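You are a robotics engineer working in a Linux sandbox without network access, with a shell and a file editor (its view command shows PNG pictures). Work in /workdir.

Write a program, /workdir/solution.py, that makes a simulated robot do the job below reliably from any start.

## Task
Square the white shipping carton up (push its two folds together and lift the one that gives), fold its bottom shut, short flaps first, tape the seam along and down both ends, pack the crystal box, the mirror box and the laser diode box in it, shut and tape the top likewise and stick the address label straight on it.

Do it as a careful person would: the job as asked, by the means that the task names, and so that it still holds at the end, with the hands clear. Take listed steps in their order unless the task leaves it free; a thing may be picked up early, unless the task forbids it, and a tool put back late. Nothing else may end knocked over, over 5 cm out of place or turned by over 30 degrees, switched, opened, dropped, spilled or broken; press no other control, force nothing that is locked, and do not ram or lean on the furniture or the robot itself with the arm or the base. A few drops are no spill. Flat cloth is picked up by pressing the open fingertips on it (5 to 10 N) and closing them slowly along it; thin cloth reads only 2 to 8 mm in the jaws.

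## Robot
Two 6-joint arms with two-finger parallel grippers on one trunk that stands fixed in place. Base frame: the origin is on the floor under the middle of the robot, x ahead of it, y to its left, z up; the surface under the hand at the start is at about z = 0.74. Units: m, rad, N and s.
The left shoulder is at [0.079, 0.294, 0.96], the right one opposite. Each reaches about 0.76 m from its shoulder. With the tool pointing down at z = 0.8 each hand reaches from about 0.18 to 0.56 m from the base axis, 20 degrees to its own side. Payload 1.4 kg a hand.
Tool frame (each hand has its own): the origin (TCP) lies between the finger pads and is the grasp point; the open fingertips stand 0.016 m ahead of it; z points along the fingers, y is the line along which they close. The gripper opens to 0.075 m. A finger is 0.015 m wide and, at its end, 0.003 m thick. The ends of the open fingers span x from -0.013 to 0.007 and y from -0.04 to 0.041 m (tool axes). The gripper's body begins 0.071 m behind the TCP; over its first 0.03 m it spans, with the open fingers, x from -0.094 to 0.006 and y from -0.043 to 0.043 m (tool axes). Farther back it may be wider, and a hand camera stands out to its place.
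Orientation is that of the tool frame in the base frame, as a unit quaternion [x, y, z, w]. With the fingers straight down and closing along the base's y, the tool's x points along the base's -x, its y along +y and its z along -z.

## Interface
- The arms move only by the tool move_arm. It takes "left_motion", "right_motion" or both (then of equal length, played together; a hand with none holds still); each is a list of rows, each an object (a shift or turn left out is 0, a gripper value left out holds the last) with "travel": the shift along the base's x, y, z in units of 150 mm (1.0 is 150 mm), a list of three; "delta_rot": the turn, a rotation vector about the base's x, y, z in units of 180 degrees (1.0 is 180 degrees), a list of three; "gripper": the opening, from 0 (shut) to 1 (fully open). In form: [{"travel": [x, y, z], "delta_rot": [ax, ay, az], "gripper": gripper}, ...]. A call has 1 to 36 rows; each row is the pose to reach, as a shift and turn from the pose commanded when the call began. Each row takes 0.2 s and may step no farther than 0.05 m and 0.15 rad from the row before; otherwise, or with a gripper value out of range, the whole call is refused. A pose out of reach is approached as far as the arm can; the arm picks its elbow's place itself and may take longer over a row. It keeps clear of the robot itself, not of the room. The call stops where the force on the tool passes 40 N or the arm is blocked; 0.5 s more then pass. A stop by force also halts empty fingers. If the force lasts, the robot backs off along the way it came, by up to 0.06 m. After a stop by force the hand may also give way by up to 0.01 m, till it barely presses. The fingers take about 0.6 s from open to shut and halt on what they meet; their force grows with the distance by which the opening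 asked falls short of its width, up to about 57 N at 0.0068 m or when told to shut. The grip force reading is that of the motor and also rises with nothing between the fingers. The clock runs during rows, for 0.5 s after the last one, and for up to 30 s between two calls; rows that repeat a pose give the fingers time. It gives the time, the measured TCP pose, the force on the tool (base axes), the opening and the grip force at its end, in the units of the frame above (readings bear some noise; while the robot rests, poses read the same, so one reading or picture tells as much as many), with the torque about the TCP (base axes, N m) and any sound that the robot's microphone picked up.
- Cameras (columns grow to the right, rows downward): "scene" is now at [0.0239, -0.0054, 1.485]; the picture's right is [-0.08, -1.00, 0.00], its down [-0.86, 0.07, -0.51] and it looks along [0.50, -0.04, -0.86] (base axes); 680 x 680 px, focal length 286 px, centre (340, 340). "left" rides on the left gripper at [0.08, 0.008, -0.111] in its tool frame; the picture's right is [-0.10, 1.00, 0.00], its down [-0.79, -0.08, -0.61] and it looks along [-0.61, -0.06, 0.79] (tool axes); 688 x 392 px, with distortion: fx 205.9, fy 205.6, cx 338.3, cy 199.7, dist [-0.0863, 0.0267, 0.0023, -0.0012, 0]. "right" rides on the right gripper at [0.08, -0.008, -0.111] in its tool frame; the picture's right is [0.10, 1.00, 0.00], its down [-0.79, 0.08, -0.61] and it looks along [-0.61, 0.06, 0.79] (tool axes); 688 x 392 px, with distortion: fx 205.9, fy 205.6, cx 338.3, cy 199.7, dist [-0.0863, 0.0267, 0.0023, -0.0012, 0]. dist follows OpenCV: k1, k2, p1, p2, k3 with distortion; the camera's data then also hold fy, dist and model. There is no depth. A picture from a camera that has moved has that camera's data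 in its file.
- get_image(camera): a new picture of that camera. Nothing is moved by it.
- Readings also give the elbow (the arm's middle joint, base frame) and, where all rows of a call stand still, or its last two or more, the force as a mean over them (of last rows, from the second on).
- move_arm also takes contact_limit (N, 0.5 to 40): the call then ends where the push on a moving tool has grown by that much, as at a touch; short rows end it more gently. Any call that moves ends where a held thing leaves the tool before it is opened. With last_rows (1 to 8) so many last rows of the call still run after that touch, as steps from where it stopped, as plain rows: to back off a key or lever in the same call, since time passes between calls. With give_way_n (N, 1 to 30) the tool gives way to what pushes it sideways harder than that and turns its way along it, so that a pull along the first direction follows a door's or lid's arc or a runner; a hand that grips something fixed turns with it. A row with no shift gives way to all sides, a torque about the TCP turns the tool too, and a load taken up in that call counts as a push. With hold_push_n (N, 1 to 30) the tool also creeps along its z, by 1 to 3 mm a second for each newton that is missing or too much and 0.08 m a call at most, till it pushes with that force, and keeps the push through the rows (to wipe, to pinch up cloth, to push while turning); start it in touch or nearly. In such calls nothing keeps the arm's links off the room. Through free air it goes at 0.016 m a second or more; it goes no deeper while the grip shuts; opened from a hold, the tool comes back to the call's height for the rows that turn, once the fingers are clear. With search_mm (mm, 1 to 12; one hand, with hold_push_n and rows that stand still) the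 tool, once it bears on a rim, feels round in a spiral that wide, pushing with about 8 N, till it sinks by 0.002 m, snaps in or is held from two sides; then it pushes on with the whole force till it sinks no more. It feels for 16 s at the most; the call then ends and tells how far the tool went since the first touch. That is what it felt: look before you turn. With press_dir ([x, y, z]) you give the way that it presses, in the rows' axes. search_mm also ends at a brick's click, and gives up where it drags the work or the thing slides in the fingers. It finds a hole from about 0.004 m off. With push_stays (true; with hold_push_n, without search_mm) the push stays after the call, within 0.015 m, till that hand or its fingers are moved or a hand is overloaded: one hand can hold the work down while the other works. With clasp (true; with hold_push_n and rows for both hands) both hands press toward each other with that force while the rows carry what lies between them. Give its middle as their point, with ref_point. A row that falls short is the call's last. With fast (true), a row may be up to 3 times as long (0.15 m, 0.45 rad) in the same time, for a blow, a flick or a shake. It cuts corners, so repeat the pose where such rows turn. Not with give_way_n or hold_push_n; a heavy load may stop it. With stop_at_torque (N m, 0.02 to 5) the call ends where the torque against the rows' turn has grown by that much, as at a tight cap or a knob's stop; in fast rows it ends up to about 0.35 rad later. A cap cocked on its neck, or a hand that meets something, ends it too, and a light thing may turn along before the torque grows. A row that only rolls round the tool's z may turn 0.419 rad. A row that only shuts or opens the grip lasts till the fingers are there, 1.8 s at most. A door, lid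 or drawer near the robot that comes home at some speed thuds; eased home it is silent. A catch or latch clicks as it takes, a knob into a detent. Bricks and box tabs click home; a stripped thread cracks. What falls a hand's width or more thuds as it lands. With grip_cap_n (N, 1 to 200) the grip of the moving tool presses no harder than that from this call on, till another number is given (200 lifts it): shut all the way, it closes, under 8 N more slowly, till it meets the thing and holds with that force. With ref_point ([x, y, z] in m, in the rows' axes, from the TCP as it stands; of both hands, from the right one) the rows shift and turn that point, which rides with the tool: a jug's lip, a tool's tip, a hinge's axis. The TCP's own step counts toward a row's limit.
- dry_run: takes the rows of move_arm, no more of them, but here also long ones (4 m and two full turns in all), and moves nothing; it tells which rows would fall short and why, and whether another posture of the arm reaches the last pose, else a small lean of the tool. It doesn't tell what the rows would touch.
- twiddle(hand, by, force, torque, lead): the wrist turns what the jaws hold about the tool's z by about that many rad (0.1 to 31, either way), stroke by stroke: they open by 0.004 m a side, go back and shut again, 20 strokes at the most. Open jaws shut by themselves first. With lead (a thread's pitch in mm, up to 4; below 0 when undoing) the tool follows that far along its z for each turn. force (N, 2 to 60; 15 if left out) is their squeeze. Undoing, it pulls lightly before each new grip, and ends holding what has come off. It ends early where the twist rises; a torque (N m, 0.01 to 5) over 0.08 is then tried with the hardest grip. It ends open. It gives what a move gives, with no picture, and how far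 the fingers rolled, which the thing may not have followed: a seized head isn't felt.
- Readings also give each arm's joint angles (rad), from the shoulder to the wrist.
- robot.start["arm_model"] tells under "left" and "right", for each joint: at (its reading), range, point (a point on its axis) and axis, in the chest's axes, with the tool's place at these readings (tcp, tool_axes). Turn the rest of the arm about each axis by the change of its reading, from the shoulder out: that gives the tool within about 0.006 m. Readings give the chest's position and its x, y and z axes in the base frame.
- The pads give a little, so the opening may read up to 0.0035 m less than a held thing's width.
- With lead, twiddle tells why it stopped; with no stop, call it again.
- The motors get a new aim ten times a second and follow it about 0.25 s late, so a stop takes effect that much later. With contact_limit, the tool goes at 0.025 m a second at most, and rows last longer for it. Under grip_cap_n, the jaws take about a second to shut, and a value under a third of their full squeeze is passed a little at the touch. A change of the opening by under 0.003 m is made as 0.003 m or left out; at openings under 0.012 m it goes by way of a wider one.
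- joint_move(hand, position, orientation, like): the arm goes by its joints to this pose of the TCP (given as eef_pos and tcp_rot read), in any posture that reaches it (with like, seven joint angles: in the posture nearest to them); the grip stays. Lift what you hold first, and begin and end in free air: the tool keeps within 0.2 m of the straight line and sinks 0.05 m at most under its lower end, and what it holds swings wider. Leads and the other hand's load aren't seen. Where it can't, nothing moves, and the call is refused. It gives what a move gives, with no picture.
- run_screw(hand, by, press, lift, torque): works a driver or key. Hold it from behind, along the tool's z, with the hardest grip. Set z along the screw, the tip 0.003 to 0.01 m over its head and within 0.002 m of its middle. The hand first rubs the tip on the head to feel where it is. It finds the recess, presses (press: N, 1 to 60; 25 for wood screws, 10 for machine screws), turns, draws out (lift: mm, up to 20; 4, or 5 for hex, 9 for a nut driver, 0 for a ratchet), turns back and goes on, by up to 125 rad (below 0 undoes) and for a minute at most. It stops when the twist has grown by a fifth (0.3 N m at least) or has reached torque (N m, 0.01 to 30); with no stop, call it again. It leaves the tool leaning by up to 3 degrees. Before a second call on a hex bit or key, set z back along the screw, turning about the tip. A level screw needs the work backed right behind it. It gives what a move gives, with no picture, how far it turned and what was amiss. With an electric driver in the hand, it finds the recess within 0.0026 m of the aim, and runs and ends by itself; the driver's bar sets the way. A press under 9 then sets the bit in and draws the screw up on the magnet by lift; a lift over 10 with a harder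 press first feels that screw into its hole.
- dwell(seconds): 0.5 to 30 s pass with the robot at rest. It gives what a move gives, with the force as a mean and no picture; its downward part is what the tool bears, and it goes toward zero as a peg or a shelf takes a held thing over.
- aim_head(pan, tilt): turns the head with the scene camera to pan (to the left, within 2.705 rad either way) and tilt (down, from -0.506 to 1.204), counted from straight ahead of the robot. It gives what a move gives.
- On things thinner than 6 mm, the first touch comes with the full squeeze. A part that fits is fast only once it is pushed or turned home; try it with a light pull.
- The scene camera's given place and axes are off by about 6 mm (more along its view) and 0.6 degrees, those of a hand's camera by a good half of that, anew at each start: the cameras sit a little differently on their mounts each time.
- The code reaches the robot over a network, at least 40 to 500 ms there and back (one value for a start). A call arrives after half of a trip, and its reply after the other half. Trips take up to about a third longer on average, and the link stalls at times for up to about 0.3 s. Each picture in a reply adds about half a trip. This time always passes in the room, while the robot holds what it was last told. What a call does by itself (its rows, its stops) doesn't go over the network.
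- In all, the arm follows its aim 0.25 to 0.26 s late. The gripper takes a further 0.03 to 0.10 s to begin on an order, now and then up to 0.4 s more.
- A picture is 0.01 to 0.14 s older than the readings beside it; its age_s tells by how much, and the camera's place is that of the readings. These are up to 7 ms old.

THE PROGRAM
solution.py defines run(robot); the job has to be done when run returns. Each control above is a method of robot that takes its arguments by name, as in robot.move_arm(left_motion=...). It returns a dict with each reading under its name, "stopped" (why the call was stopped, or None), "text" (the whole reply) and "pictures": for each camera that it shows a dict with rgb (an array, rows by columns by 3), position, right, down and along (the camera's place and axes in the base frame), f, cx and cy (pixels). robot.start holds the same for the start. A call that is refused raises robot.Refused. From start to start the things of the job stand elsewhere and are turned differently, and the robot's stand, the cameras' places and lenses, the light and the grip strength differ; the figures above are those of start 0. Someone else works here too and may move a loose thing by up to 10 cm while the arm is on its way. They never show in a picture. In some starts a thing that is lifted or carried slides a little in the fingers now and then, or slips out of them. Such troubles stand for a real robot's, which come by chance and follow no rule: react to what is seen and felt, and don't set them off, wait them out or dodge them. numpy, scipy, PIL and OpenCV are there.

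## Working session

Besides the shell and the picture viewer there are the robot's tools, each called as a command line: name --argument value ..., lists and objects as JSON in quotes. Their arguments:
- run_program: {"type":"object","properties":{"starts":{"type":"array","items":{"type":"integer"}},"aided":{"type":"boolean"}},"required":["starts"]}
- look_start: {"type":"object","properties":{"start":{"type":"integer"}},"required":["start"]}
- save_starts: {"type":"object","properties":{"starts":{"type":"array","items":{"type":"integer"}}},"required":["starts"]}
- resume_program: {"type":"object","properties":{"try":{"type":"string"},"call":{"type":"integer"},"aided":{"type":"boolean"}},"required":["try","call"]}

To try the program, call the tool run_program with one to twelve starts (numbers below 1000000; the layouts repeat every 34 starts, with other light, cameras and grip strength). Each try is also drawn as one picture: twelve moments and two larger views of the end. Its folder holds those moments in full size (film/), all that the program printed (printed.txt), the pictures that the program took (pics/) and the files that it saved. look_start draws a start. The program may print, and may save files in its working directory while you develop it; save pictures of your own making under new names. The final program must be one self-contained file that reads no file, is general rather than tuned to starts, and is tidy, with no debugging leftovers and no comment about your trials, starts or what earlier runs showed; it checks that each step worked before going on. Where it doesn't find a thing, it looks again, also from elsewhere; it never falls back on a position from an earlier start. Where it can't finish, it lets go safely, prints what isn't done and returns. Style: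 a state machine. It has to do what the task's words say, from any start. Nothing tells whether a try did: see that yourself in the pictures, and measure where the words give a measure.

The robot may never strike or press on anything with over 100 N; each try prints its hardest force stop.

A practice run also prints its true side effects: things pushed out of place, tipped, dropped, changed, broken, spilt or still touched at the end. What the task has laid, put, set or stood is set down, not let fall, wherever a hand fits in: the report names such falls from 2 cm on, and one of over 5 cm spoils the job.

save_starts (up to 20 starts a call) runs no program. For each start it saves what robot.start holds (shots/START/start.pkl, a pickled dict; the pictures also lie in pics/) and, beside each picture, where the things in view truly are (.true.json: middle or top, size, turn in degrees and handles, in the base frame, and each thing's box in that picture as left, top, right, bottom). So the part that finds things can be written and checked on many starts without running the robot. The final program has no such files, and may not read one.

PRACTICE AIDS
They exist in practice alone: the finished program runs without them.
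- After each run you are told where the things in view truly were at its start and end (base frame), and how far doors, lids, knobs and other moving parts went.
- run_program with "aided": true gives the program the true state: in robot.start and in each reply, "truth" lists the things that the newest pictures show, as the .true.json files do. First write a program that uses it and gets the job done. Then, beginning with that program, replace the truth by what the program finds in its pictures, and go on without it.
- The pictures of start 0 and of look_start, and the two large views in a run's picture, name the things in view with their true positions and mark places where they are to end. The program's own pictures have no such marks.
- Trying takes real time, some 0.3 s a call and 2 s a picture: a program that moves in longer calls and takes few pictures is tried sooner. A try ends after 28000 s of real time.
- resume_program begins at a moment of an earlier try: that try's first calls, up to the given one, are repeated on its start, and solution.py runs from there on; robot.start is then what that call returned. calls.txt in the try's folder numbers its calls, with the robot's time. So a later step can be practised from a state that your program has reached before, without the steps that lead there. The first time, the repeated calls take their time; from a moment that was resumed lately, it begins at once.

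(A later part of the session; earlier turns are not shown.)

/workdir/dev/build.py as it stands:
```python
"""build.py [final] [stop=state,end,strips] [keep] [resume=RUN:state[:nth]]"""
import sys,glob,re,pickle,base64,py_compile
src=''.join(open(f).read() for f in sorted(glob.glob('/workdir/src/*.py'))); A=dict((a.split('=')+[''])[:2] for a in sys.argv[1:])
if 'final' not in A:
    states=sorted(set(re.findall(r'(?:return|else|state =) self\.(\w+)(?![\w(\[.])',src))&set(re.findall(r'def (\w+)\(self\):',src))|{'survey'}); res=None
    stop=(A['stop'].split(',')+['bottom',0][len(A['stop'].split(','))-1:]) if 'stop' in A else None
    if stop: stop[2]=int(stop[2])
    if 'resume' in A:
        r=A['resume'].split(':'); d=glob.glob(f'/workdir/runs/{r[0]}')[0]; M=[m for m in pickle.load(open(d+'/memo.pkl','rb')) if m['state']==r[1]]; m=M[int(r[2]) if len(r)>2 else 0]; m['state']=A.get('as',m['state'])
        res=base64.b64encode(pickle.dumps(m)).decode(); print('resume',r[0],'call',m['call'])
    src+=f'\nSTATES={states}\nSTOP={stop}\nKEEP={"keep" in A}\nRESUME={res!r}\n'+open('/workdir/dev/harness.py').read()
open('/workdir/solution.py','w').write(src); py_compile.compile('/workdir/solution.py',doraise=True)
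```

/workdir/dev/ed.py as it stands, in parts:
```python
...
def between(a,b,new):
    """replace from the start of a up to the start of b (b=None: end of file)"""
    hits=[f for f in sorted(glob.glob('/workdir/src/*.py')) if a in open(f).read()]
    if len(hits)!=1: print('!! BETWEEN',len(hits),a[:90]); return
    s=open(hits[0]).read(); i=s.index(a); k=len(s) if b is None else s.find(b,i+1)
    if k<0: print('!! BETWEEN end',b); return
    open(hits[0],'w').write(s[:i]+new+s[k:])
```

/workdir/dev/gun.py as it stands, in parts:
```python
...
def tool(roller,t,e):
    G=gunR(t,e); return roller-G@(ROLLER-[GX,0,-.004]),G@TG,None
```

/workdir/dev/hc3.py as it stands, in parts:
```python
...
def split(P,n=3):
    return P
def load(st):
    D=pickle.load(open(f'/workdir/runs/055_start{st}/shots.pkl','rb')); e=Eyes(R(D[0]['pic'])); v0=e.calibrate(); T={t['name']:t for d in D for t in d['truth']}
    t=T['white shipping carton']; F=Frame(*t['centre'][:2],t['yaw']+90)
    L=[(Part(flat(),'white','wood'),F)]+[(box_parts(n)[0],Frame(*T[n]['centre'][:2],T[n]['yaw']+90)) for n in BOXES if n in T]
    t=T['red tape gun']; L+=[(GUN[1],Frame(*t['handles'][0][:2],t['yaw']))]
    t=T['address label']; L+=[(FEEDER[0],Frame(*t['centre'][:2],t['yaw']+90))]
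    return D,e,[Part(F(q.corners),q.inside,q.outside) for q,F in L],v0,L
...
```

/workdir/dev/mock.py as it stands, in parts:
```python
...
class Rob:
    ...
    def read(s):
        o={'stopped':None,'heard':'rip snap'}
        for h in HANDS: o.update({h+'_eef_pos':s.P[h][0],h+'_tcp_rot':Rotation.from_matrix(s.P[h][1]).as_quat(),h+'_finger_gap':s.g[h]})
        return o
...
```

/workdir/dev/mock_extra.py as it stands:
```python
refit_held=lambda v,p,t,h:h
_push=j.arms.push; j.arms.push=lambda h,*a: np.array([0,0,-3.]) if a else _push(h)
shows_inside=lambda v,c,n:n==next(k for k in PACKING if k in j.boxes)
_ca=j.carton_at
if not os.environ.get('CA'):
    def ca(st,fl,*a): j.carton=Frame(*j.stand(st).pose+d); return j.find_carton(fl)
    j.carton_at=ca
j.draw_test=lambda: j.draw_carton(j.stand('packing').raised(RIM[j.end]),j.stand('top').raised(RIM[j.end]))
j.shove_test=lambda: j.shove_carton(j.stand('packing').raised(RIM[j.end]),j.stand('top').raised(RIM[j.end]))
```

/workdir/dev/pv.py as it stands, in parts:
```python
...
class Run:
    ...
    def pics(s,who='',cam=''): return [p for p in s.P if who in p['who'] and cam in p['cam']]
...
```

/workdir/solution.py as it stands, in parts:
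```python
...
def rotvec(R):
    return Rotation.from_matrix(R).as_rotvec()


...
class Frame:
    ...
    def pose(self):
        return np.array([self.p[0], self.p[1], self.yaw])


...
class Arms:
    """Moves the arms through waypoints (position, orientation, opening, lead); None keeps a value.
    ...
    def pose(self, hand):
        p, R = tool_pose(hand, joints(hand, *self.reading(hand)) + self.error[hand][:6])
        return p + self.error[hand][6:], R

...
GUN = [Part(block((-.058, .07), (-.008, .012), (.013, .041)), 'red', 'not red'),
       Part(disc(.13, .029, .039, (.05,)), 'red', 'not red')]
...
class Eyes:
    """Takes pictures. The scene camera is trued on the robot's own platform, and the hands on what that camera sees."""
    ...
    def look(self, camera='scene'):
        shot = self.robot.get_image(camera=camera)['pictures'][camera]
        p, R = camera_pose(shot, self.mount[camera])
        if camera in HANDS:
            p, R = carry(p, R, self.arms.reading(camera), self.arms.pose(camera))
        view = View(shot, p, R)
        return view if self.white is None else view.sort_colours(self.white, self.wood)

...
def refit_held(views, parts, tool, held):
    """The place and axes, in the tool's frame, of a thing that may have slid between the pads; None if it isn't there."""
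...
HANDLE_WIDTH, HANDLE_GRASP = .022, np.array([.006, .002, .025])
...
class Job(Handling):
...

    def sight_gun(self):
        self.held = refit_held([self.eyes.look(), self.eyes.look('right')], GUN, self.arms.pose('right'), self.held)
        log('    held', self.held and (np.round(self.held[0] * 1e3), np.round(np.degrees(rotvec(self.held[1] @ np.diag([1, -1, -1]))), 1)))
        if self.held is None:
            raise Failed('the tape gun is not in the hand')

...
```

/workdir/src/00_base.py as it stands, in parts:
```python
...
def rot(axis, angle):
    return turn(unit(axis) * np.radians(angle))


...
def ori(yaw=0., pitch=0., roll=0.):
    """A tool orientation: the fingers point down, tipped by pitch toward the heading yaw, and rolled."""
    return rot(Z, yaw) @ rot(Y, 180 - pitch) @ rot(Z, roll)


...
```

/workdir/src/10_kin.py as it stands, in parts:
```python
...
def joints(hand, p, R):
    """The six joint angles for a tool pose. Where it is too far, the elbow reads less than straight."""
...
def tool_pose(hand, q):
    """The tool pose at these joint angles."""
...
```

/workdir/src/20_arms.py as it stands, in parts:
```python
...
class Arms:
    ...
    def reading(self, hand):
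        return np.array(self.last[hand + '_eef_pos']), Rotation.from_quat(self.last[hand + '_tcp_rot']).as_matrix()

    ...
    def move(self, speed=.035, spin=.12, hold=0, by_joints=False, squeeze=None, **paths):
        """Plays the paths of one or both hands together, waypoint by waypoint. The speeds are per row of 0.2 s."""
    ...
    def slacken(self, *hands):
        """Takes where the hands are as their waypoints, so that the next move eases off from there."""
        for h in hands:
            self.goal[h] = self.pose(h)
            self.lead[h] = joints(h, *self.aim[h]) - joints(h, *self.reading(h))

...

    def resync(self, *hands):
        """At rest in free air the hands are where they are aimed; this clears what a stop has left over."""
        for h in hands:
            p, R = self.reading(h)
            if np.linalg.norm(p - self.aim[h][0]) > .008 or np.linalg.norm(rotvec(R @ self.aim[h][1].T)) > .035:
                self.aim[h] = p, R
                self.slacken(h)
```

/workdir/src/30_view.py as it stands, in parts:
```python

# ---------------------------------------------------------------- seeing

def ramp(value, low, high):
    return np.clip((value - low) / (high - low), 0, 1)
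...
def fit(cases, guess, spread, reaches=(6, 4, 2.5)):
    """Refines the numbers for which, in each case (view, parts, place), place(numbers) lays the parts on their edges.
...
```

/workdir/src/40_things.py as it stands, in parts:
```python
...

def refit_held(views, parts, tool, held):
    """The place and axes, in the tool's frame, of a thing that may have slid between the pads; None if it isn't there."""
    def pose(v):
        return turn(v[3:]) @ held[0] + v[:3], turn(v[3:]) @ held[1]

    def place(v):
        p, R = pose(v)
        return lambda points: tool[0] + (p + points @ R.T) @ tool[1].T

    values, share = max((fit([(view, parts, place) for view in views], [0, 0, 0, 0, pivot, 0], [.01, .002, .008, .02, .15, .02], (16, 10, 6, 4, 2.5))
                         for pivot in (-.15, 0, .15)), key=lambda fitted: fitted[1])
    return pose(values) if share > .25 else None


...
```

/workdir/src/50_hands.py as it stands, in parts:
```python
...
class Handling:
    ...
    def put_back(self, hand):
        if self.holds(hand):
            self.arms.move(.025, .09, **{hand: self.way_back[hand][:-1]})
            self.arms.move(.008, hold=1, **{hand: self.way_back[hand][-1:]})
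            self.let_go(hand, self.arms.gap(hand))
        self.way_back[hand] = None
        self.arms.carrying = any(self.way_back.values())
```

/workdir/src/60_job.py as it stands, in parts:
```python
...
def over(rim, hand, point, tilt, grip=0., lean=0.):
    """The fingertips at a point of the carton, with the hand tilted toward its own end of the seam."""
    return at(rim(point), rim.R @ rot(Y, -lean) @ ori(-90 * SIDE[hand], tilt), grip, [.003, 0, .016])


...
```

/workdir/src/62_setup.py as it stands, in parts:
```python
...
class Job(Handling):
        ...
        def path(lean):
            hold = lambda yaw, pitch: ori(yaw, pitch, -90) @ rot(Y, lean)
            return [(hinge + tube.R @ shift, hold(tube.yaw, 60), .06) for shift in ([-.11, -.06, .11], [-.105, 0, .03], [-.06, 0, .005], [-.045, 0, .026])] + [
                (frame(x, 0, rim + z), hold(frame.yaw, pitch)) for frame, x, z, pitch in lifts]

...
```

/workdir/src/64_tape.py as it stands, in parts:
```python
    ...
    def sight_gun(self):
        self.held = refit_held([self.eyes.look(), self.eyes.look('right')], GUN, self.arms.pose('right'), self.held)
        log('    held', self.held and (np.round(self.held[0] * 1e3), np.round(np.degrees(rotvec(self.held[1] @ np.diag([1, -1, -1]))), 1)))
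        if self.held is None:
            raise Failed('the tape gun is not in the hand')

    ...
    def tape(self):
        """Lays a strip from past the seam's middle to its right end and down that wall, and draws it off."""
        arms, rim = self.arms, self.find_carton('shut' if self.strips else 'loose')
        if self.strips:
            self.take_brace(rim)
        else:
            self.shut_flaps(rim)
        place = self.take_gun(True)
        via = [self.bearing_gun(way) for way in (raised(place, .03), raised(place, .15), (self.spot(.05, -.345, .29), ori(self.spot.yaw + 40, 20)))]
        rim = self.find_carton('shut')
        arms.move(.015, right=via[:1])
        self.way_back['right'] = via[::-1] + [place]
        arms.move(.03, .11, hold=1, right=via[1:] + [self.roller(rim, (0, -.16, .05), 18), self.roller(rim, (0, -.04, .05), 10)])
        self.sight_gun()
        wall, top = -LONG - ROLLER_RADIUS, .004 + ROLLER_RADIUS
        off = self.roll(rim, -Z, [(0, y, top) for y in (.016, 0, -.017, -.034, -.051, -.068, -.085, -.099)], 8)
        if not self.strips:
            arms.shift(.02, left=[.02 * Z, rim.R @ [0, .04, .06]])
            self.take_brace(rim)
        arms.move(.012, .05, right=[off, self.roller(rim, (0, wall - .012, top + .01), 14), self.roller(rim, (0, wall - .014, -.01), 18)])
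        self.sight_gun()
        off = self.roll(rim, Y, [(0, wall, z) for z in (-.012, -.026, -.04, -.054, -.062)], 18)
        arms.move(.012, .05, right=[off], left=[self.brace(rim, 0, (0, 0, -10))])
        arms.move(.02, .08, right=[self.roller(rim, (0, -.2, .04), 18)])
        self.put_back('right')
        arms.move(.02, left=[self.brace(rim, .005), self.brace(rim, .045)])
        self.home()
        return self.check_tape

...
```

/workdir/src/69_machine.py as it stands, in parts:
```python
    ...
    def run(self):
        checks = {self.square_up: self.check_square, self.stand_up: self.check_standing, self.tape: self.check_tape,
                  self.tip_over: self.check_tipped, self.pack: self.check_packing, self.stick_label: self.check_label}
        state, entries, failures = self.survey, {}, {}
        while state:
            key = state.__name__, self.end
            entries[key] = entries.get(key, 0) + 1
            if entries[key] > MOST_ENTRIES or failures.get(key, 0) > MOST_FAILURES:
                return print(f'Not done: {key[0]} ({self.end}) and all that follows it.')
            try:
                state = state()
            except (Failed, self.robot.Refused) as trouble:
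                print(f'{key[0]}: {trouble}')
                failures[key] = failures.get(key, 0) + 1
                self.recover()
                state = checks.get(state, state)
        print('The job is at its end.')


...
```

View /tmp/a.png

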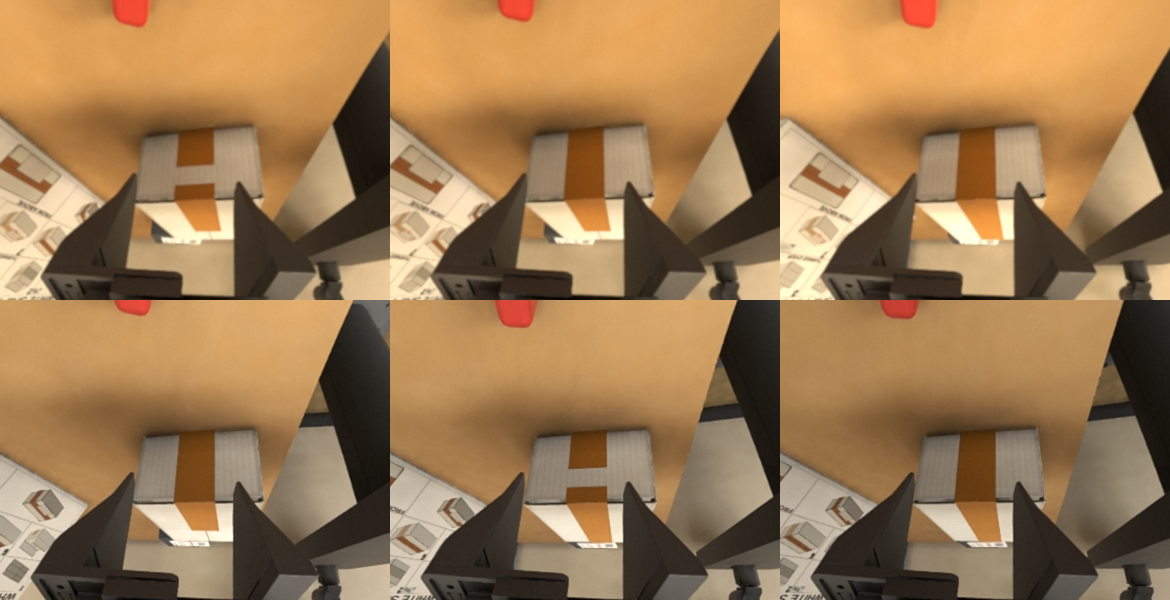

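```bash
cd /workdir; for r in 094_start4 094_start18 096_start31; do echo $r; n=$(grep -n "taped 1.0 0.5" runs/$r/log.txt | cut -d: -f1); head -$n runs/$r/log.txt | tail -42 | grep -v "home:\|put_back\|let_go\|find_" | sed -E 's/\| C(.{22}).*/\1/; s/<tape:[0-9]+//; s/ +/ /g; s/ l e\[[^]]*\] a[0-9] (F[^ ]*) g[0-9]+ m[0-9]+/ l\1/; s/ gf5.//' | cut -c1-140 | head -32; done; grep -c snap runs/09[346]*/log.txt; grep -h snap runs/09[346]*/log.txt | awk '{print $3}' | sed 's/:[0-9]*<.*//' | sort | uniq -c
```

```text
094_start4
 567 [1129] roll:1343 r e[1,6,4] a1 F[-2,-1,-2] g22 m23 H[87,-10,-2] rip [0.342, -0.138, 0.792]
 roll [ 0. -85. 10.] 5.5 [0. 1. 0.] 7.0 [ -1. -10. -5.] rip
 568 [1130] roll:1343 r e[1,6,4] a2 F[-1,-1,-2] g22 m23 H[87,-11,-2] [0.342, -0.138, 0.792]
 roll [ 0. -99. 10.] 5.5 [-1. 1. 0.] 7.0 [ -1. -11. -5.] 
 569 [1133] tape:1371 lF[0,1,1] H[87,-11,-2] [0.342, -0.138, 0.792]
 570 [1136] take_brace:1299 lF[0,0,-1] H[87,-11,-2] [0.342, -0.138, 0.792]
 571 [1139] take_brace:1300 lF[0,-3,-8] H[87,-11,-2] [0.342, -0.138, 0.792]
 572 [1143] tape:1373 r e[0,3,3] a1 F[2,0,3] g22 m20 H[90,-13,-1] rip [0.342, -0.138, 0.792]
 held (array([-4., 5., 25.]), array([-4.8, 1.8, 1. ]))
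 575 [1145] roll:1343 lF[0,-3,-8] r e[1,1,4] a1 F[0,0,3] g22 m19 H[89,-14,-2] [0.342, -0.138, 0.792]
 roll [ 0. -136. -12.] 0 [4. 2. 5.] -12.0 [-4. -2. -5.] 
 576 [1146] roll:1343 lF[0,-3,-8] r e[1,2,4] a1 F[-1,0,3] g22 m18 H[90,-13,-2] [0.342, -0.138, 0.792]
 roll [ 0. -136. -12.] 0 [ 0. 2. -0.] -12.0 [-4. -4. -5.] 
 577 [1147] roll:1343 lF[0,-4,-8] r e[0,6,2] a2 F[1,1,2] g22 m18 H[88,-15,-1] [0.342, -0.138, 0.792]
 roll [ 0. -136. -12.] 1.5 [-3. 0. 1.] -4.0 [-2. -4. -5.] 
 578 [1148] roll:1343 lF[0,-4,-8] r e[0,1,3] a2 F[2,2,2] g22 m18 H[89,-17,-1] [0.342, -0.138, 0.792]
 roll [ 0. -128. -12.] 2 [1. 0. 0.] -2.0 [-3. -4. -5.] 
 579 [1149] roll:1343 lF[0,-5,-7] r e[1,1,4] a2 F[0,4,2] g22 m18 H[88,-18,-1] rip [0.342, -0.138, 0.792]
 roll [ 0. -126. -12.] 3.5 [1. 0. 1.] 0.0 [-3. -4. -6.] rip
 580 [1150] roll:1343 lF[0,-5,-7] r e[1,3,6] a3 F[2,6,1] g22 m17 H[87,-20,-1] [0.341, -0.134, 0.792]
 roll [ 0. -124. -12.] 5.5 [-1. 0. 4.] 9.0 [-3. -4. -8.] 
 581 [1152] roll:1343 lF[0,-5,-6] r e[1,1,11] a3 F[2,6,1] g22 m14 H[87,-22,-1] [0.341, -0.134, 0.792]
 roll [ 0. -115. -26.] 5.5 [5. 0. 6.] 12.0 [ -6. -4. -12.] 
 582 [1153] roll:1343 lF[0,-5,-6] r e[1,0,13] a3 F[3,7,1] g22 m11 H[87,-22,0] [0.341, -0.134, 0.792]
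 roll [ 0. -112. -40.] 5.5 [5. 0. 4.] 13.0 [ -9. -4. -15.] 
 583 [1154] roll:1343 lF[0,-5,-6] r e[2,-1,14] a3 F[1,7,1] g22 m8 H[87,-23,1] [0.341, -0.134, 0.792]
 roll [ 0. -111. -54.] 5.5 [3. 0. 2.] 14.0 [-11. -4. -16.] 
 584 [1156] roll:1343 lF[0,-5,-6] r e[3,-1,14] a3 F[0,7,1] g22 m6 H[87,-23,0] [0.341, -0.134, 0.792]
 roll [ 0. -110. -62.] 5.5 [2. 0. 1.] 14.0 [-12. -4. -17.] 
 585 [1158] tape:1376 lF[0,0,-9] r e[-1,2,3] a1 F[3,0,2] g22 m7 H[91,-15,0] snap, rip [0.341, -0.134, 0.792]
 586 [1160] tape:1377 r e[1,1,-1] a1 F[-1,0,3] g22 m34 H[90,-14,-2] snap [0.341, -0.134, 0.792]
 591 [1175] tape:1379 lF[0,1,1] [0.341, -0.134, 0.792]
094_start18
 roll [ 0. -51. 13.] 5.5 [-1. 2. 0.] 4.0 [ 2. -5. -0.] rip
 611 [1212] roll:1343 r e[0,5,0] a1 F[0,-1,-2] g22 m25 H[88,-14,-1] rip [0.517, -0.15, 0.792] 
 roll [ 0. -68. 13.] 5.5 [-0. 3. 0.] 4.0 [ 2. -6. -0.] rip
 612 [1213] roll:1343 r e[1,4,0] a1 F[-3,-1,-2] g22 m25 H[89,-15,-1] rip [0.517, -0.15, 0.792] 
 roll [ 0. -85. 13.] 5.5 [ 1. -1. 0.] 4.0 [ 2. -6. -0.] rip
 613 [1214] roll:1343 r e[0,4,0] a1 F[0,-1,-2] g22 m25 H[88,-14,-1] rip [0.517, -0.15, 0.792] 
 roll [ 0. -99. 13.] 5.5 [-1. 1. 0.] 4.0 [ 2. -6. -0.] rip
 614 [1219] tape:1373 r e[1,1,5] a1 F[1,0,3] g22 m19 H[91,-18,0] [0.517, -0.15, 0.792] 
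 held (array([-5., 4., 24.]), array([-3.9, 2.1, -0. ]))
 617 [1220] roll:1343 lF[0,-2,-8] r e[1,0,2] a1 F[-1,0,3] g22 m18 H[91,-19,-1] [0.517, -0.15, 0.792] 
 roll [ 0. -136. -12.] 0 [4. 1. 2.] -12.0 [-4. -1. -2.] 
 618 [1221] roll:1343 lF[0,-2,-8] r e[2,1,2] a1 F[-5,0,4] g22 m17 H[91,-18,0] [0.517, -0.15, 0.792] 
 roll [ 0. -136. -12.] 0 [1. 1. 0.] -12.0 [-5. -3. -3.] 
 619 [1223] roll:1343 lF[0,-3,-8] r e[1,5,3] a2 F[-1,1,3] g22 m17 H[90,-20,0] [0.517, -0.15, 0.792] 
 roll [ 0. -136. -12.] 1.5 [-3. 0. 3.] -3.0 [-4. -3. -5.] 
 620 [1224] roll:1343 lF[0,-4,-8] r e[1,0,5] a2 F[-1,2,3] g22 m16 H[90,-22,0] [0.517, -0.15, 0.792] 
 roll [ 0. -127. -12.] 2 [3. 0. 2.] -1.0 [-5. -3. -6.] 
 621 [1225] roll:1343 lF[0,-4,-7] r e[1,1,6] a2 F[1,4,2] g22 m16 H[90,-23,0] [0.517, -0.149, 0.792]
 roll [ 0. -125. -12.] 3.5 [1. 0. 3.] 3.0 [-6. -3. -8.] 
 622 [1226] roll:1343 lF[0,-6,-7] r e[1,3,8] a3 F[2,6,2] g22 m15 H[89,-25,0] rip [0.518, -0.145, 0.792]
 roll [ 0. -121. -12.] 5.5 [0. 0. 5.] 11.0 [ -6. -3. -11.] rip
 623 [1228] roll:1343 lF[0,-6,-7] r e[2,-1,13] a3 F[0,7,2] g22 m12 H[89,-26,1] [0.518, -0.145, 0.792]
 roll [ 0. -113. -26.] 5.5 [6. 0. 6.] 13.0 [-10. -3. -14.] 
 624 [1229] roll:1343 lF[0,-6,-7] r e[2,-2,15] a4 F[3,7,2] g22 m9 H[89,-26,1] [0.518, -0.145, 0.792]
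 roll [ 0. -111. -40.] 5.5 [4. 0. 4.] 13.0 [-12. -3. -16.] 
 625 [1230] roll:1343 lF[0,-6,-7] r e[2,-2,15] a4 F[2,7,2] g22 m6 H[89,-26,2] [0.518, -0.145, 0.792]
 roll [ 0. -111. -54.] 5.5 [2. 0. 2.] 13.0 [-14. -3. -17.] 
 626 [1231] roll:1343 lF[0,-6,-7] r e[2,-2,15] a4 F[2,7,2] g22 m5 H[89,-26,2] [0.518, -0.145, 0.792]
 roll [ 0. -111. -62.] 5.5 [1. 0. 1.] 14.0 [-14. -3. -18.] 
 627 [1233] tape:1376 lF[0,0,-9] r e[0,2,2] a1 F[3,0,3] g22 m6 H[92,-19,1] snap, rip [0.518, -0.145, 0.792]
 628 [1235] tape:1377 r e[1,1,-1] a1 F[-2,0,3] g22 m31 H[92,-19,-1] snap [0.518, -0.145, 0.792]
 633 [1250] tape:1379 lF[0,1,1] [0.518, -0.145, 0.792]
096_start31
 roll [ 0. -17. 6.] 5.5 [-2. 4. 0.] 10.0 [-0. -5. -6.] rip
 571 [1116] roll:1352 r e[0,4,4] a1 F[2,-1,-3] g22 m28 H[78,-13,-3] rip [0.515, -0.148, 0.792]
 roll [ 0. -34. 6.] 5.5 [0. 2. 0.] 11.0 [-1. -6. -6.] rip
 572 [1118] roll:1352 r e[0,4,5] a1 F[1,-1,-3] g22 m27 H[78,-14,-3] rip [0.515, -0.148, 0.792]
 roll [ 0. -51. 6.] 5.5 [0. 0. 0.] 11.0 [-1. -7. -6.] rip
 573 [1119] roll:1352 r e[1,4,5] a1 F[0,-1,-3] g22 m27 H[77,-14,-3] rip [0.515, -0.148, 0.792]
 roll [ 0. -68. 6.] 5.5 [ 0. -0. 0.] 11.0 [-1. -6. -6.] rip
 574 [1120] roll:1352 r e[0,3,5] a1 F[1,-1,-3] g22 m26 H[77,-14,-3] rip [0.515, -0.148, 0.792]
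 roll [ 0. -85. 5.] 5.5 [ 1. -1. 0.] 11.0 [-1. -6. -6.] rip
 575 [1121] roll:1352 r e[0,3,5] a1 F[2,-1,-3] g22 m26 H[77,-14,-3] rip [0.515, -0.148, 0.792]
 roll [ 0. -99. 5.] 5.5 [ 0. -1. 0.] 11.0 [-2. -5. -6.] rip
 576 [1126] tape:1382 r e[1,1,5] a1 F[-1,0,3] g22 m22 H[80,-18,-4] [0.515, -0.148, 0.792]
 held (array([-7., -1., 25.]), array([3.7, 0.8, 0.5]))
 579 [1127] roll:1352 lF[0,-2,-8] r e[1,0,4] a1 F[-1,0,3] g22 m18 H[80,-17,-2] [0.515, -0.148, 0.792]
 roll [ 0. -136. -12.] 0 [5. 0. 4.] -12.0 [-5. -0. -4.] 
 580 [1128] roll:1352 lF[0,-2,-8] r e[1,0,2] a1 F[-2,0,3] g22 m16 H[80,-17,-2] [0.515, -0.148, 0.792]
 roll [ 0. -136. -12.] 0 [-1. -0. -2.] -12.0 [-4. -0. -2.] 
 581 [1129] roll:1352 lF[0,-3,-7] r e[0,4,0] a2 F[2,1,3] g22 m17 H[79,-19,-3] [0.515, -0.148, 0.792]
 roll [ 0. -136. -12.] 1.5 [-5. 0. 0.] -2.0 [-1. -0. -2.] 
 582 [1130] roll:1352 lF[0,-4,-7] r e[-1,-2,1] a1 F[5,3,2] g22 m17 H[79,-20,-2] [0.515, -0.148, 0.792]
 roll [ 0. -126. -12.] 2 [1. 0. 1.] -0.0 [-1. -0. -3.] 
 583 [1132] roll:1352 lF[0,-5,-7] r e[-1,-1,3] a2 F[6,4,2] g22 m17 H[78,-22,-2] rip [0.515, -0.146, 0.792]
 roll [ 0. -124. -12.] 3.5 [0. 0. 3.] 4.0 [-1. -0. -5.] rip
 584 [1133] roll:1352 lF[-1,-5,-6] r e[0,13,18] a7 F[5,5,1] g22 m16 H[78,-19,-2] rip [0.516, -0.143, 0.792]
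 roll [ 0. -120. -12.] 5.5 [-1. 0. 25.] 36.0 [ -1. -0. -19.] rip
!! tape Failed('the roller has left its track')
 585 [1134] ease_off:850<recover:1561 r e[-4,5,-12] a5 F[5,0,0] g22 m17 H[80,-14,-2] [0.512, -0.155, 0.792]
 586 [1136] ease_off:855<recover:1561 r e[-2,0,-31] a6 F[-1,0,3] g22 m27 H[80,-15,-6] [0.512, -0.155, 0.792]
 592 [1153] ease_off:850<recover:1561 lF[0,0,0] [0.512, -0.155, 0.792]
 593 [1154] ease_off:853<recover:1561 lF[0,0,0] [0.512, -0.155, 0.792]
 594 [1156] ease_off:855<recover:1561 lF[0,1,1] [0.512, -0.155, 0.792]
== check_tape top call 595 t 1159 [0.512, -0.155, 0.792]
runs/093_start0/log.txt:8
runs/093_start11/log.txt:8
runs/093_start18/log.txt:0
runs/093_start4/log.txt:0
runs/093_start7/log.txt:0
runs/093_start9/log.txt:0
runs/094_start18/log.txt:10
runs/094_start21/log.txt:0
runs/094_start31/log.txt:0
runs/094_start4/log.txt:10
runs/094_start7/log.txt:2
runs/094_start9/log.txt:0
runs/096_start21/log.txt:0
runs/096_start31/log.txt:9
runs/096_start7/log.txt:8
runs/096_start9/log.txt:4
     12 0.
      2 put_back
     13 roll
      5 tape:1376
      9 tape:1377
      4 tape:1379
      4 tape:1380
      2 tape:1382
      3 tape:1385
      5 tape:1386
```

```bash
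cd /workdir; for r in 093_start0 093_start11 094_start4 094_start18 096_start7 096_start31; do echo $r; awk '/held \(/{h=$0} /roll \[/ && /snap/{s=s" snap@"$4$5} / tape:/&&/snap/{s=s" "$3} /roll:/{last=$0} /taped/{sub(/.*array/,"",h); sub(/.* r e/,"",last); sub(/\|.*/,"",last); print h, s, $2,$3, last; s=""}' runs/$r/log.txt | sed -E 's/ +/ /g; s/g22//; s/gf5.//'; done
```

```text
093_start0
([-0.8, 0.2, 0.5])) tape:1379 1.0 1.0 [1,-3,14] a3 F[4,7,2]  m17 H[80,-22,-5]  
([-1.1, 0.6, 0.5])) tape:1379 1.0 1.0 [2,-3,15] a4 F[2,7,2]  m17 H[81,-23,-6]  
([-2.2, -0. , 0.4])) snap@-112.-54.] tape:1380 1.0 1.0 [2,-2,14] a3 F[3,7,1]  m10 H[81,-23,-8]  rip 
([-1. , -0.1, 0.6])) snap@-105.-54.] tape:1380 1.0 1.0 [3,-2,15] a3 F[1,7,1]  m9 H[81,-24,-6]  
093_start11
([-0.5, 0.2, 0.6])) tape:1379 1.0 1.0 [2,-2,16] a3 F[2,7,2] g23 m17 H[84,-27,-5]  
([-0.7, 1. , 0.7])) tape:1379 1.0 1.0 [2,-2,15] a3 F[2,7,2] g23 m16 H[83,-27,-8]  
([0.3, 0.3, 0.4])) snap@-108.-54.] tape:1380 1.0 1.0 [2,-1,14] a3 F[2,7,0]  m5 H[85,-27,-3]  rip 
([0.3, 0.3, 0.5])) snap@-111.-54.] tape:1380 1.0 1.0 [2,-3,16] a4 F[4,7,1]  m6 H[85,-26,-1]  rip 
094_start4
([-1. , 0.5, 1.2])) tape:1377 1.0 1.0 [2,-2,14] a3 F[0,7,3] g23 m15 H[85,-25,-3]  
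([-1.1, 0.9, 1.2])) tape:1377 1.0 1.0 [2,-1,15] a3 F[1,7,3] g23 m16 H[86,-25,-5]  
([-4.8, 1.8, 1. ])) tape:1376 tape:1377 1.0 0.5 [3,-1,14] a3 F[0,7,1]  m6 H[87,-23,0]  
([-3. , 1.8, 1. ])) snap@-109.-54.] tape:1377 1.0 1.0 [2,-2,15] a3 F[2,7,1] g23 m6 H[87,-25,0]  rip 
([-3.8, 1.5, 1.1])) snap@-110.-54.] tape:1377 1.0 1.0 [4,-1,15] a3 F[-2,7,2] g23 m6 H[88,-24,1]  rip 
094_start18
([-1.1, 1.1, 0.2])) tape:1376 1.0 1.0 [3,-2,16] a3 F[-3,7,2]  m14 H[86,-27,-4]  
([-2.8, 1.9, -0.1])) tape:1376 1.0 1.0 [3,-3,13] a3 F[-4,7,3]  m14 H[88,-27,-3]  
([-0.8, 1.2, 0.1])) snap@-108.-54.] tape:1377 1.0 1.0 [2,-2,14] a3 F[1,7,1]  m7 H[88,-26,1]  
([-3.9, 2.1, -0. ])) tape:1376 tape:1377 1.0 0.5 [2,-2,15] a4 F[2,7,2]  m5 H[89,-26,2]  
([-2.4, 0.7, 0.1])) snap@-109.-54.] tape:1377 1.0 1.0 [2,-2,16] a4 F[1,7,2]  m6 H[88,-27,0]  rip 
096_start7
([-1.3, 0.2, 0.5])) tape:1385 1.0 1.0 [1,-2,15] a3 F[3,7,2] g23 m17 H[81,-24,-9]  
([-0.5, 0.1, 0.3])) tape:1386 1.0 1.0 [2,-4,13] a3 F[2,7,3] g23 m16 H[81,-26,-9]  
([-2.5, 0.5, 0.3])) snap@-106.-54.] tape:1386 1.0 1.0 [2,-2,14] a3 F[1,7,1] g23 m7 H[83,-26,-5]  rip 
([-1.3, -0.1, 0.3])) snap@-106.-54.] tape:1386 1.0 1.0 [2,-4,14] a3 F[3,7,1] g23 m6 H[84,-28,-5]  rip 
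096_start31
([3.1, 0.7, 0.5])) tape:1385 1.0 1.0 [1,-5,17] a4 F[5,8,2]  m14 H[78,-22,-4]  
([3.3, 0.3, 0.7])) tape:1385 1.0 1.0 [1,-5,17] a4 F[3,8,2]  m14 H[78,-23,-2]  
([-2.6, 0.9, 0.3])) snap@-112.-54.] tape:1386 1.0 1.0 [2,-2,15] a3 F[3,7,1]  m5 H[80,-25,3]  
([3.7, 0.8, 0.5])) 1.0 0.5 [0,13,18] a7 F[5,5,1]  m16 H[78,-19,-2]  rip 
([-0.9, 0.8, 0.4])) snap@-110.-54.] tape:1386 1.0 1.0 [2,-3,15] a3 F[3,7,1]  m4 H[78,-26,1]  rip 
```

```bash
cd /workdir; for r in 093_start0 094_start4 094_start18 096_start7; do echo $r; awk '/held \(/{s=""} /roll \[/{x="-"; if(/rip/)x="r"; if(/snap/)x=x"S"; s=s" "x} / tape:/&&/ r e/{x="-"; if(/rip/)x="r"; if(/snap/)x=x"S"; s=s" |"x} /taped/{print s, $2,$3}' runs/$r/log.txt; done; ls dev; grep -n -i "tape" dev/*.md dev/notes* 2>/dev/null | head
```

```text
093_start0
 - - - r - - r r - - |-S |- 1.0 1.0
 - - r - - - r r - - |-S |- 1.0 1.0
 - - - - r - - r rS r |- |-S 1.0 1.0
 - - - - r - r r rS - |- |-S 1.0 1.0
094_start4
 - - r - - - r r - - |- |-S 1.0 1.0
 - - - - r - r r - - |- |-S 1.0 1.0
 - - - - r - - - - - |rS |-S 1.0 0.5
 - - - r - - - r rS r |- |-S 1.0 1.0
 - - - - r - - - rS r |- |-S 1.0 1.0
094_start18
 - - - - r - r r - - |-S |- 1.0 1.0
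 - - - r - - r r - - |-S |- 1.0 1.0
 - - r - - - r - rS - |r |-S 1.0 1.0
 - - - - - r - - - - |rS |-S 1.0 0.5
 - - - - r - r r rS r |- |-S 1.0 1.0
096_start7
 - - - - r - r r - - |-S |- 1.0 1.0
 - - - - r - r r - - |- |-S 1.0 1.0
 - - - - r - r r rS r |- |-S 1.0 1.0
 - - - - r - - r rS r |- |-S 1.0 1.0
aid.py
b.sh
build.py
cal1.py
cal2.py
cam.py
cm.py
core.py
dv.py
e1.py
e10.py
e11.py
e12.py
e13.py
e14.py
e15.py
e16.py
e17.py
e18.py
e19.py
e2.py
e20.py
e21.py
e3.py
e4.py
e5.py
e6.py
e7.py
e8.py
e9.py
ed.py
fc.py
fc2.py
feed.sh
ff.sh
flip.py
gun.py
harness.py
hc.py
hc10.py
hc2.py
hc3.py
hc4.py
hc5.py
hc6.py
hc7.py
hc8.py
hc9.py
held.py
k.py
k1.py
lg.sh
lib.py
mk.sh
mkr.sh
mock.py
mock_extra.py
pf.py
pk.py
post.py
pv.py
r1.py
roll.sh
s1.py
s2.py
scan.sh
sf.sh
sheet.py
sum.sh
t.py
tables.pkl
tables.py
tp.py
vt.py
x1.py
zl.py
```

```bash
cd /workdir; cat dev/held.py | head -30; python3 - <<'E'
import json
for t in json.load(open('shots/1/pics/000_scene.true.json'))['things']:
    if 'gun' in t['name']: print(t)
E
ls runs/*/pics.pkl
```

```text
import sys,pickle; sys.path.insert(0,'/workdir')
exec(open('/workdir/solution.py').read().split('# ======== dev')[0])
from PIL import Image, ImageDraw
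run=sys.argv[1]; P=pickle.load(open(f'/workdir/runs/{run}/pics.pkl','rb')); M=pickle.load(open(f'/workdir/runs/{run}/memo.pkl','rb'))[0]
class Rb: pass
def world(p):
    r=Rb(); r.start=p['read']; a=Arms(r); a.error=M['arms']['error']; e=Eyes(r,a); vars(e).update(M['eyes'])
    r.get_image=lambda camera:{'pictures':{camera:p['pic']}}
    return a,e.look(p['cam'])
idx=eval(sys.argv[2]); views=[world(P[i])[1] for i in idx]; a=world(P[idx[0]])[0]; tool=a.pose('right')
R0=np.diag([1.,-1,-1]); held=(-R0@(HANDLE_GRASP),R0)
t=P[idx[0]]['truth']['red tape gun']; print('truth centre',t['centre'],'handle',t['handles'],t['yaw'],t['tilt'])
def show(n,h):
    if h is None: return print(n,None)
    f=lambda q: np.round(tool[0]+tool[1]@(h[0]+h[1]@q),3).tolist()
    print(n,'centre',f(np.array([.096,.021,.029])),'handle',f(np.array([0,0,.027])),'roller',f(ROLLER),'rot',np.round(np.degrees(rotvec(h[1]@R0.T)),1),'shift',np.round((h[0]-held[0])*1e3))
show('nominal',held)
for n,vs in (('both',views),*[(P[i]['cam'],[v]) for i,v in zip(idx,views)]): show(n,refit_held(vs,GUN,tool,held))
h=refit_held(views,GUN,tool,held); out=Image.new('RGB',(688*len(views),476))
for k,v in enumerate(views):
    im=Image.fromarray(v.rgb.astype(np.uint8)); sc,o=1,np.zeros(2)
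    pl=lambda q: tool[0]+(h[0]+q@h[1].T)@tool[1].T
    if v.rgb.shape[0]>600: o=np.round(v.px(pl(np.array([.12,0,.03]))))-[115,79]; im=im.crop((*o,o[0]+229,o[1]+158)).resize((687,474),Image.LANCZOS); sc=3
    d=ImageDraw.Draw(im)
    for part in GUN+[Part(disc(*ROLLER[:2],.0125,(.004,.054)),'a','a')]:
        for u in (v.px(pl(v.outline(part,pl)[0]))+.5-o)*sc if len(v.outline(part,pl)[0]) else []: d.ellipse([*(u-1),*(u+1)],fill=(0,255,0))
    out.paste(im,(688*k,0))
out.save('/workdir/pics/a.png')
{'name': 'red tape gun', 'centre': [0.472, -0.453, 0.769], 'size': [0.307, 0.125, 0.058], 'yaw': 19.0, 'tilt': 0, 'foot_top_z': [0.74, 0.798], 'handles': [[0.389, -0.5, 0.769]], 'box': [482, 337, 572, 420]}
runs/056_start0/pics.pkl
runs/056_start11/pics.pkl
runs/056_start18/pics.pkl
runs/056_start9/pics.pkl
runs/057_start0/pics.pkl
runs/057_start9/pics.pkl
runs/058_start0/pics.pkl
runs/059_start0/pics.pkl
runs/060_start0/pics.pkl
runs/061_start0/pics.pkl
runs/062_start0/pics.pkl
runs/063_start0/pics.pkl
runs/064_start0/pics.pkl
runs/065_start0/pics.pkl
runs/066_start0/pics.pkl
runs/067_start0/pics.pkl
runs/068_start0/pics.pkl
runs/069_start0/pics.pkl
runs/070_start0/pics.pkl
runs/071_start0/pics.pkl
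runs/072_start0/pics.pkl
runs/073_start0/pics.pkl
runs/074_start0/pics.pkl
runs/074_start20/pics.pkl
runs/075_start0/pics.pkl
runs/075_start20/pics.pkl
runs/077_start20/pics.pkl
runs/078_start20/pics.pkl
runs/080_start20/pics.pkl
runs/081_start20/pics.pkl
runs/082_start20/pics.pkl
runs/083_start20/pics.pkl
runs/084_start20/pics.pkl
runs/089_start20/pics.pkl
runs/090_start20/pics.pkl
runs/093_start0/pics.pkl
runs/093_start11/pics.pkl
runs/093_start18/pics.pkl
runs/093_start4/pics.pkl
runs/093_start7/pics.pkl
runs/093_start9/pics.pkl
runs/094_start18/pics.pkl
runs/094_start21/pics.pkl
runs/094_start31/pics.pkl
runs/094_start4/pics.pkl
runs/094_start7/pics.pkl
runs/094_start9/pics.pkl
runs/095_start9/pics.pkl
runs/096_start21/pics.pkl
runs/096_start31/pics.pkl
runs/096_start7/pics.pkl
runs/096_start9/pics.pkl
```

```bash
cd /workdir; python3 dev/build.py >/dev/null; cat > dev/held2.py <<'E'
import sys,pickle
exec(open('/workdir/solution.py').read().split('# ======== dev')[0])
for run in sys.argv[1:]:
    P=pickle.load(open(f'/workdir/runs/{run}/pics.pkl','rb')); M=pickle.load(open(f'/workdir/runs/{run}/memo.pkl','rb'))[-1]
    class Rb: pass
    def world(p):
        r=Rb(); r.start=p['read']; a=Arms(r); a.error=M['arms']['error']; e=Eyes(r,a); vars(e).update(M['eyes'])
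        r.get_image=lambda camera:{'pictures':{camera:p['pic']}}
        return a,e.look(p['cam'])
    I=[i for i,p in enumerate(P) if p['who'].startswith('sight_gun')]
    R0=np.diag([1.,-1,-1]); held=(-R0@(HANDLE_GRASP),R0); print(run)
    for i in I[2::4]:
        views=[world(P[k])[1] for k in (i,i+1)]; tool=world(P[i])[0].pose('right'); t=P[i]['truth']['red tape gun']; o=''
        for vs in (views,views[:1],views[1:]):
            h=refit_held(vs,GUN,tool,held)
            if h is None: o+=' None'; continue
            f=lambda q: tool[0]+tool[1]@(h[0]+h[1]@q)
            o+=f" | {np.round(np.degrees(rotvec(h[1]@R0.T)),1)} c{np.round((f(np.array([.096,.021,.029]))-t['centre'])*1e3)} h{np.round((f(np.array([0,0,.029]))-t['handles'][0])*1e3)}"
        print(o.replace('. ',' ').replace('.]',']').replace('  ',' '))
E
python3 dev/held2.py 094_start4 094_start18 096_start31 096_start9
```

```text
094_start4
 | [-0.6 0.3 1.1] c[ 0 -1 -10] h[-0 2 -7] | [-0.5 0.7 1.6] c[-2 1 -8] h[-1 3 -4] | [-1.1 -3.6 1.5] c[ 1 -3 -5] h[-6 -1 -2]
 | [-2.4 1.8 1 ] c[-3 -3 -4] h[-2 0 -0] | [-0.6 1.2 1.7] c[-3 1 -7] h[-2 3 -4] | [-1.6 -2  1.5] c[-1 -3 -5] h[-6 0 -1]
 | [-3.1 1.5 0.8] c[-4 -3 -4] h[-3 1 -0] | [-0.7 1  1.9] c[-3 1 -7] h[-1 3 -3] | [-1 -3  1.6] c[-3 -3 -5] h[-8 0 -2]
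 | [-0.4 0.7 1.3] c[-1 -0 -8] h[-1 3 -5] | [-0.2 0.9 1.7] c[-3 2 -7] h[-1 4 -3] | [-0.8 0.3 1.1] c[-5 -3 -2] h[-5 0 2]
 | [-0.6 -1.5 1.4] c[-4 -2 -5] h[-7 1 -1] | [-0.1 0.9 1.8] c[-2 1 -9] h[-0 3 -5] | [-1.1 -2.5 1.6] c[-3 -2 -5] h[-8 1 -2]
094_start18
 | [-1  1.1 0.2] c[-3 1 -7] h[-3 4 -4] | [-0.8 1.4 0.7] c[-3 2 -7] h[-2 4 -3] | [-1.9 -0.8 0.5] c[-3 -1 -1] h[-7 2 3]
 | [-2.5 1.9 -0.1] c[-5 -1 -0] h[-4 3 3] | [-1  1  0.2] c[-3 3 -7] h[-3 6 -3] | [-1.7 0.2 0.1] c[-5 -0 -1] h[-6 3 3]
 | [-1.8 1.8 0.1] c[-4 -1 1] h[-3 2 5] | [-0.5 1.7 0.8] c[-3 2 -7] h[-1 4 -3] | [-1.6 0.5 0.2] c[-8 -1 -0] h[-8 2 3]
 | [-2.9 2 -0.1] c[-7 -1 0] h[-6 3 4] | [-0.7 1.5 0.6] c[-3 2 -7] h[-2 6 -4] | [-1.3 0  0.3] c[-8 -1 -1] h[-9 3 3]
 | [-0.5 -1.1 0.4] c[-6 -1 -1] h[-11  3  3] | [-0.8 1.6 0.3] c[-2 2 -7] h[-3 6 -3] | [-1  0.1 0.1] c[-7 -1 -0] h[-9 3 3]
096_start31
 | [-2.4 1.2 0.5] c[-2 -1 -9] h[-2 3 -6] | [0.2 1.7 1.3] c[-2 1 -9] h[ 0 4 -6] | [-1.5 0.9 0.5] c[-3 -1 -9] h[-3 3 -6]
 | [-2  0.6 0.7] c[ -1 -0 -10] h[-1 3 -6] | [-0.1 1  0.8] c[-2 2 -9] h[-1 5 -5] | [-1.6 0.9 0.6] c[ -3 -0 -10] h[-3 3 -6]
 | [-1.2 0.6 0.4] c[-2 1 -8] h[-2 5 -4] | [0.3 0.8 0.5] c[-3 3 -7] h[-1 6 -4] | [-2.2 0.8 0.3] c[-5 1 -9] h[-5 5 -5]
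 | [-2.3 0.3 0.5] c[-3 2 -8] h[-5 5 -5] | [0.5 1.3 0.7] c[-2 3 -7] h[-1 5 -5] | [-1.9 0.9 0.4] c[-5 1 -8] h[-5 5 -5]
 | [-1.4 0.8 0.5] c[-2 1 -8] h[-2 5 -4] | [0 1.3 0.9] c[-2 2 -9] h[ 0 5 -5] | [-1.9 0.8 0.4] c[-5 1 -9] h[-5 5 -5]
096_start9
 | [ 3.2 0.8 -0 ] c[ 5 -1 -16] h[ 8  2 -13] | [-0.6 0.8 0.5] c[-2 2 -9] h[ 0 5 -6] | [-0.6 -0.5 0.2] c[ 0 -3 -9] h[-0 -0 -5]
 | [-3.6 2.2 -0.3] c[-0 -3 -8] h[ 3 0 -4] | [-0.4 0.5 0.3] c[-1 2 -9] h[ 0 4 -6] | [-0.5 -0  0.1] c[-0 -3 -8] h[ 1 -0 -5]
```

```bash
cd /workdir; python3 - <<'E'
import sys; sys.path.insert(0,'dev'); from ed import *
sub("def refit_held(views, parts, tool, held):","def refit_held(view, parts, tool, held):")
sub("fit([(view, parts, place) for view in views], [0, 0, 0, 0, pivot, 0]","fit([(view, parts, place)], [0, 0, 0, 0, pivot, 0]")
sub("""        self.held = refit_held([self.eyes.look(), self.eyes.look('right')], GUN, self.arms.pose('right'), self.held)
""","""        tool = self.arms.pose('right')
        self.held = refit_held(self.eyes.look(), GUN, tool, self.held) or refit_held(self.eyes.look('right'), GUN, tool, self.held)
""")
sub("np.diag([1, -1, -1]))), 1)))","np.diag([1, -1, -1]) @ rot(Y, 20))), 1)))")
between("    def resync(self, *hands):","\n\n# ---------------------------------------------------------------- seeing" if False else None,"") if False else None
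sub('''    def resync(self, *hands):
        """At rest in free air the hands are where they are aimed; this clears what a stop has left over."""
        for h in hands:
            p, R = self.reading(h)
            if np.linalg.norm(p - self.aim[h][0]) > .008 or np.linalg.norm(rotvec(R @ self.aim[h][1].T)) > .035:
                self.aim[h] = p, R
                self.slacken(h)''','''    def resync(self, *hands, within=.008):
        """At rest in free air the hands are aimed just their leads beyond where they are; this clears what a stop has left over."""
        for h in hands:
            p, R = tool_pose(h, joints(h, *self.reading(h)) + self.lead[h])
            if np.linalg.norm(p - self.aim[h][0]) > within or np.linalg.norm(rotvec(R @ self.aim[h][1].T)) > 4.5 * within:
                self.aim[h] = p, R
                self.slacken(h)''')
sub("""            self.arms.move(.025, .09, **{hand: self.way_back[hand][:-1]})
            self.arms.move(.008, hold=1, **{hand: self.way_back[hand][-1:]})
""","""            self.arms.move(.025, .09, hold=1, **{hand: self.way_back[hand][:-1]})
            self.arms.resync(hand, within=.015)
            self.arms.move(.008, hold=1, **{hand: self.way_back[hand][-1:]})
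""")
sub("key = state.__name__, self.end\n","key = state.__name__, self.end, self.strips, len(self.boxes)\n")
E
sed -i 's/refit_held=lambda v,p,t,h:h/refit_held=lambda v,p,t,h:h/' dev/mock_extra.py; python3 - <<'E'
exec(''.join(open(f).read() for f in sorted(__import__('glob').glob('/workdir/src/*.py'))))
g=ori(-110+180,-20); R=g.T@rot(Z,-110); print(np.degrees(rotvec(R@np.diag([1,-1,-1]))), np.degrees(rotvec(R@np.diag([1,-1,-1])@rot(Y,20))))
E
python3 dev/mock.py tape top .02 -.035 0;  python3 dev/mock.py tape bottom .005 .015 0
```

```text
[ 2.07449718e-15 -2.00000000e+01 -1.36461663e-14] [ 4.29697044e-15  4.17246299e-15 -1.29714605e-14]
margin, carton(min,end), table, feeder
shut_flaps:1321 r[7,-33,37,99,99]pi+ 
home:800 r[8,53,99,99,99]pi+ 
take:828 r[37,78,78,6,99] 
take:829 r[37,78,78,6,99] 
tape:1374 r[1,33,33,59,99]pi+ 
roll:1351 r[50,12,12,99,99] hh40
put_back:859 r[1,85,85,35,99]pi+ 
put_back:861 r[37,84,84,5,99] 
let_go:841 r[37,84,84,6,99] 
home:800 l[10,58,99,99,99]pi+ r[12,99,99,99,99] 
margin, carton(min,end), table, feeder
shut_flaps:1316 l[11,42,47,99,99]pi+ r[8,44,47,99,99]pi+ 
shut_flaps:1321 r[1,-33,37,99,99]pi+ 
home:800 r[2,51,99,99,99]pi+ 
take:828 r[37,99,99,6,99] 
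take:829 r[37,99,99,6,99] 
tape:1374 r[1,33,33,58,99]pi+ 
roll:1351 r[58,12,12,99,99] hh40
put_back:859 r[1,90,99,34,99]pi+ 
put_back:861 r[37,99,99,4,99] 
let_go:841 r[37,99,99,6,99] 
home:800 l[10,51,99,99,99]pi+ r[12,99,99,99,99] 
```

```bash
cd /workdir; python3 - <<'E'
import sys; sys.path.insert(0,'dev'); from ed import *
sub("(self.spot(.05, -.345, .29), ori(self.spot.yaw + 40, 20)))]","(self.spot(.05, -.345, .3), ori(self.spot.yaw + 40, 34)))]")
E
ALL=1 python3 dev/mock.py tape top .02 -.035 0 | grep "tape:\|put_back"; python3 dev/build.py resume=096_start9:tape stop=tip_over
```

```text
tape:1372 r[37,84,85,20,99] 
tape:1374 r[7,33,33,59,99]pi+ 
tape:1379 l[48,7,58,99,96] 
tape:1381 r[42,13,14,80,99] 
tape:1384 l[49,0,0,69,99] r[33,22,32,28,99] 
tape:1385 r[38,39,83,45,99] 
put_back:859 r[6,85,85,34,99]pi+ 
put_back:861 r[37,84,84,5,99] 
tape:1387 l[45,4,44,74,99] 
resume 096_start9 call 186
```

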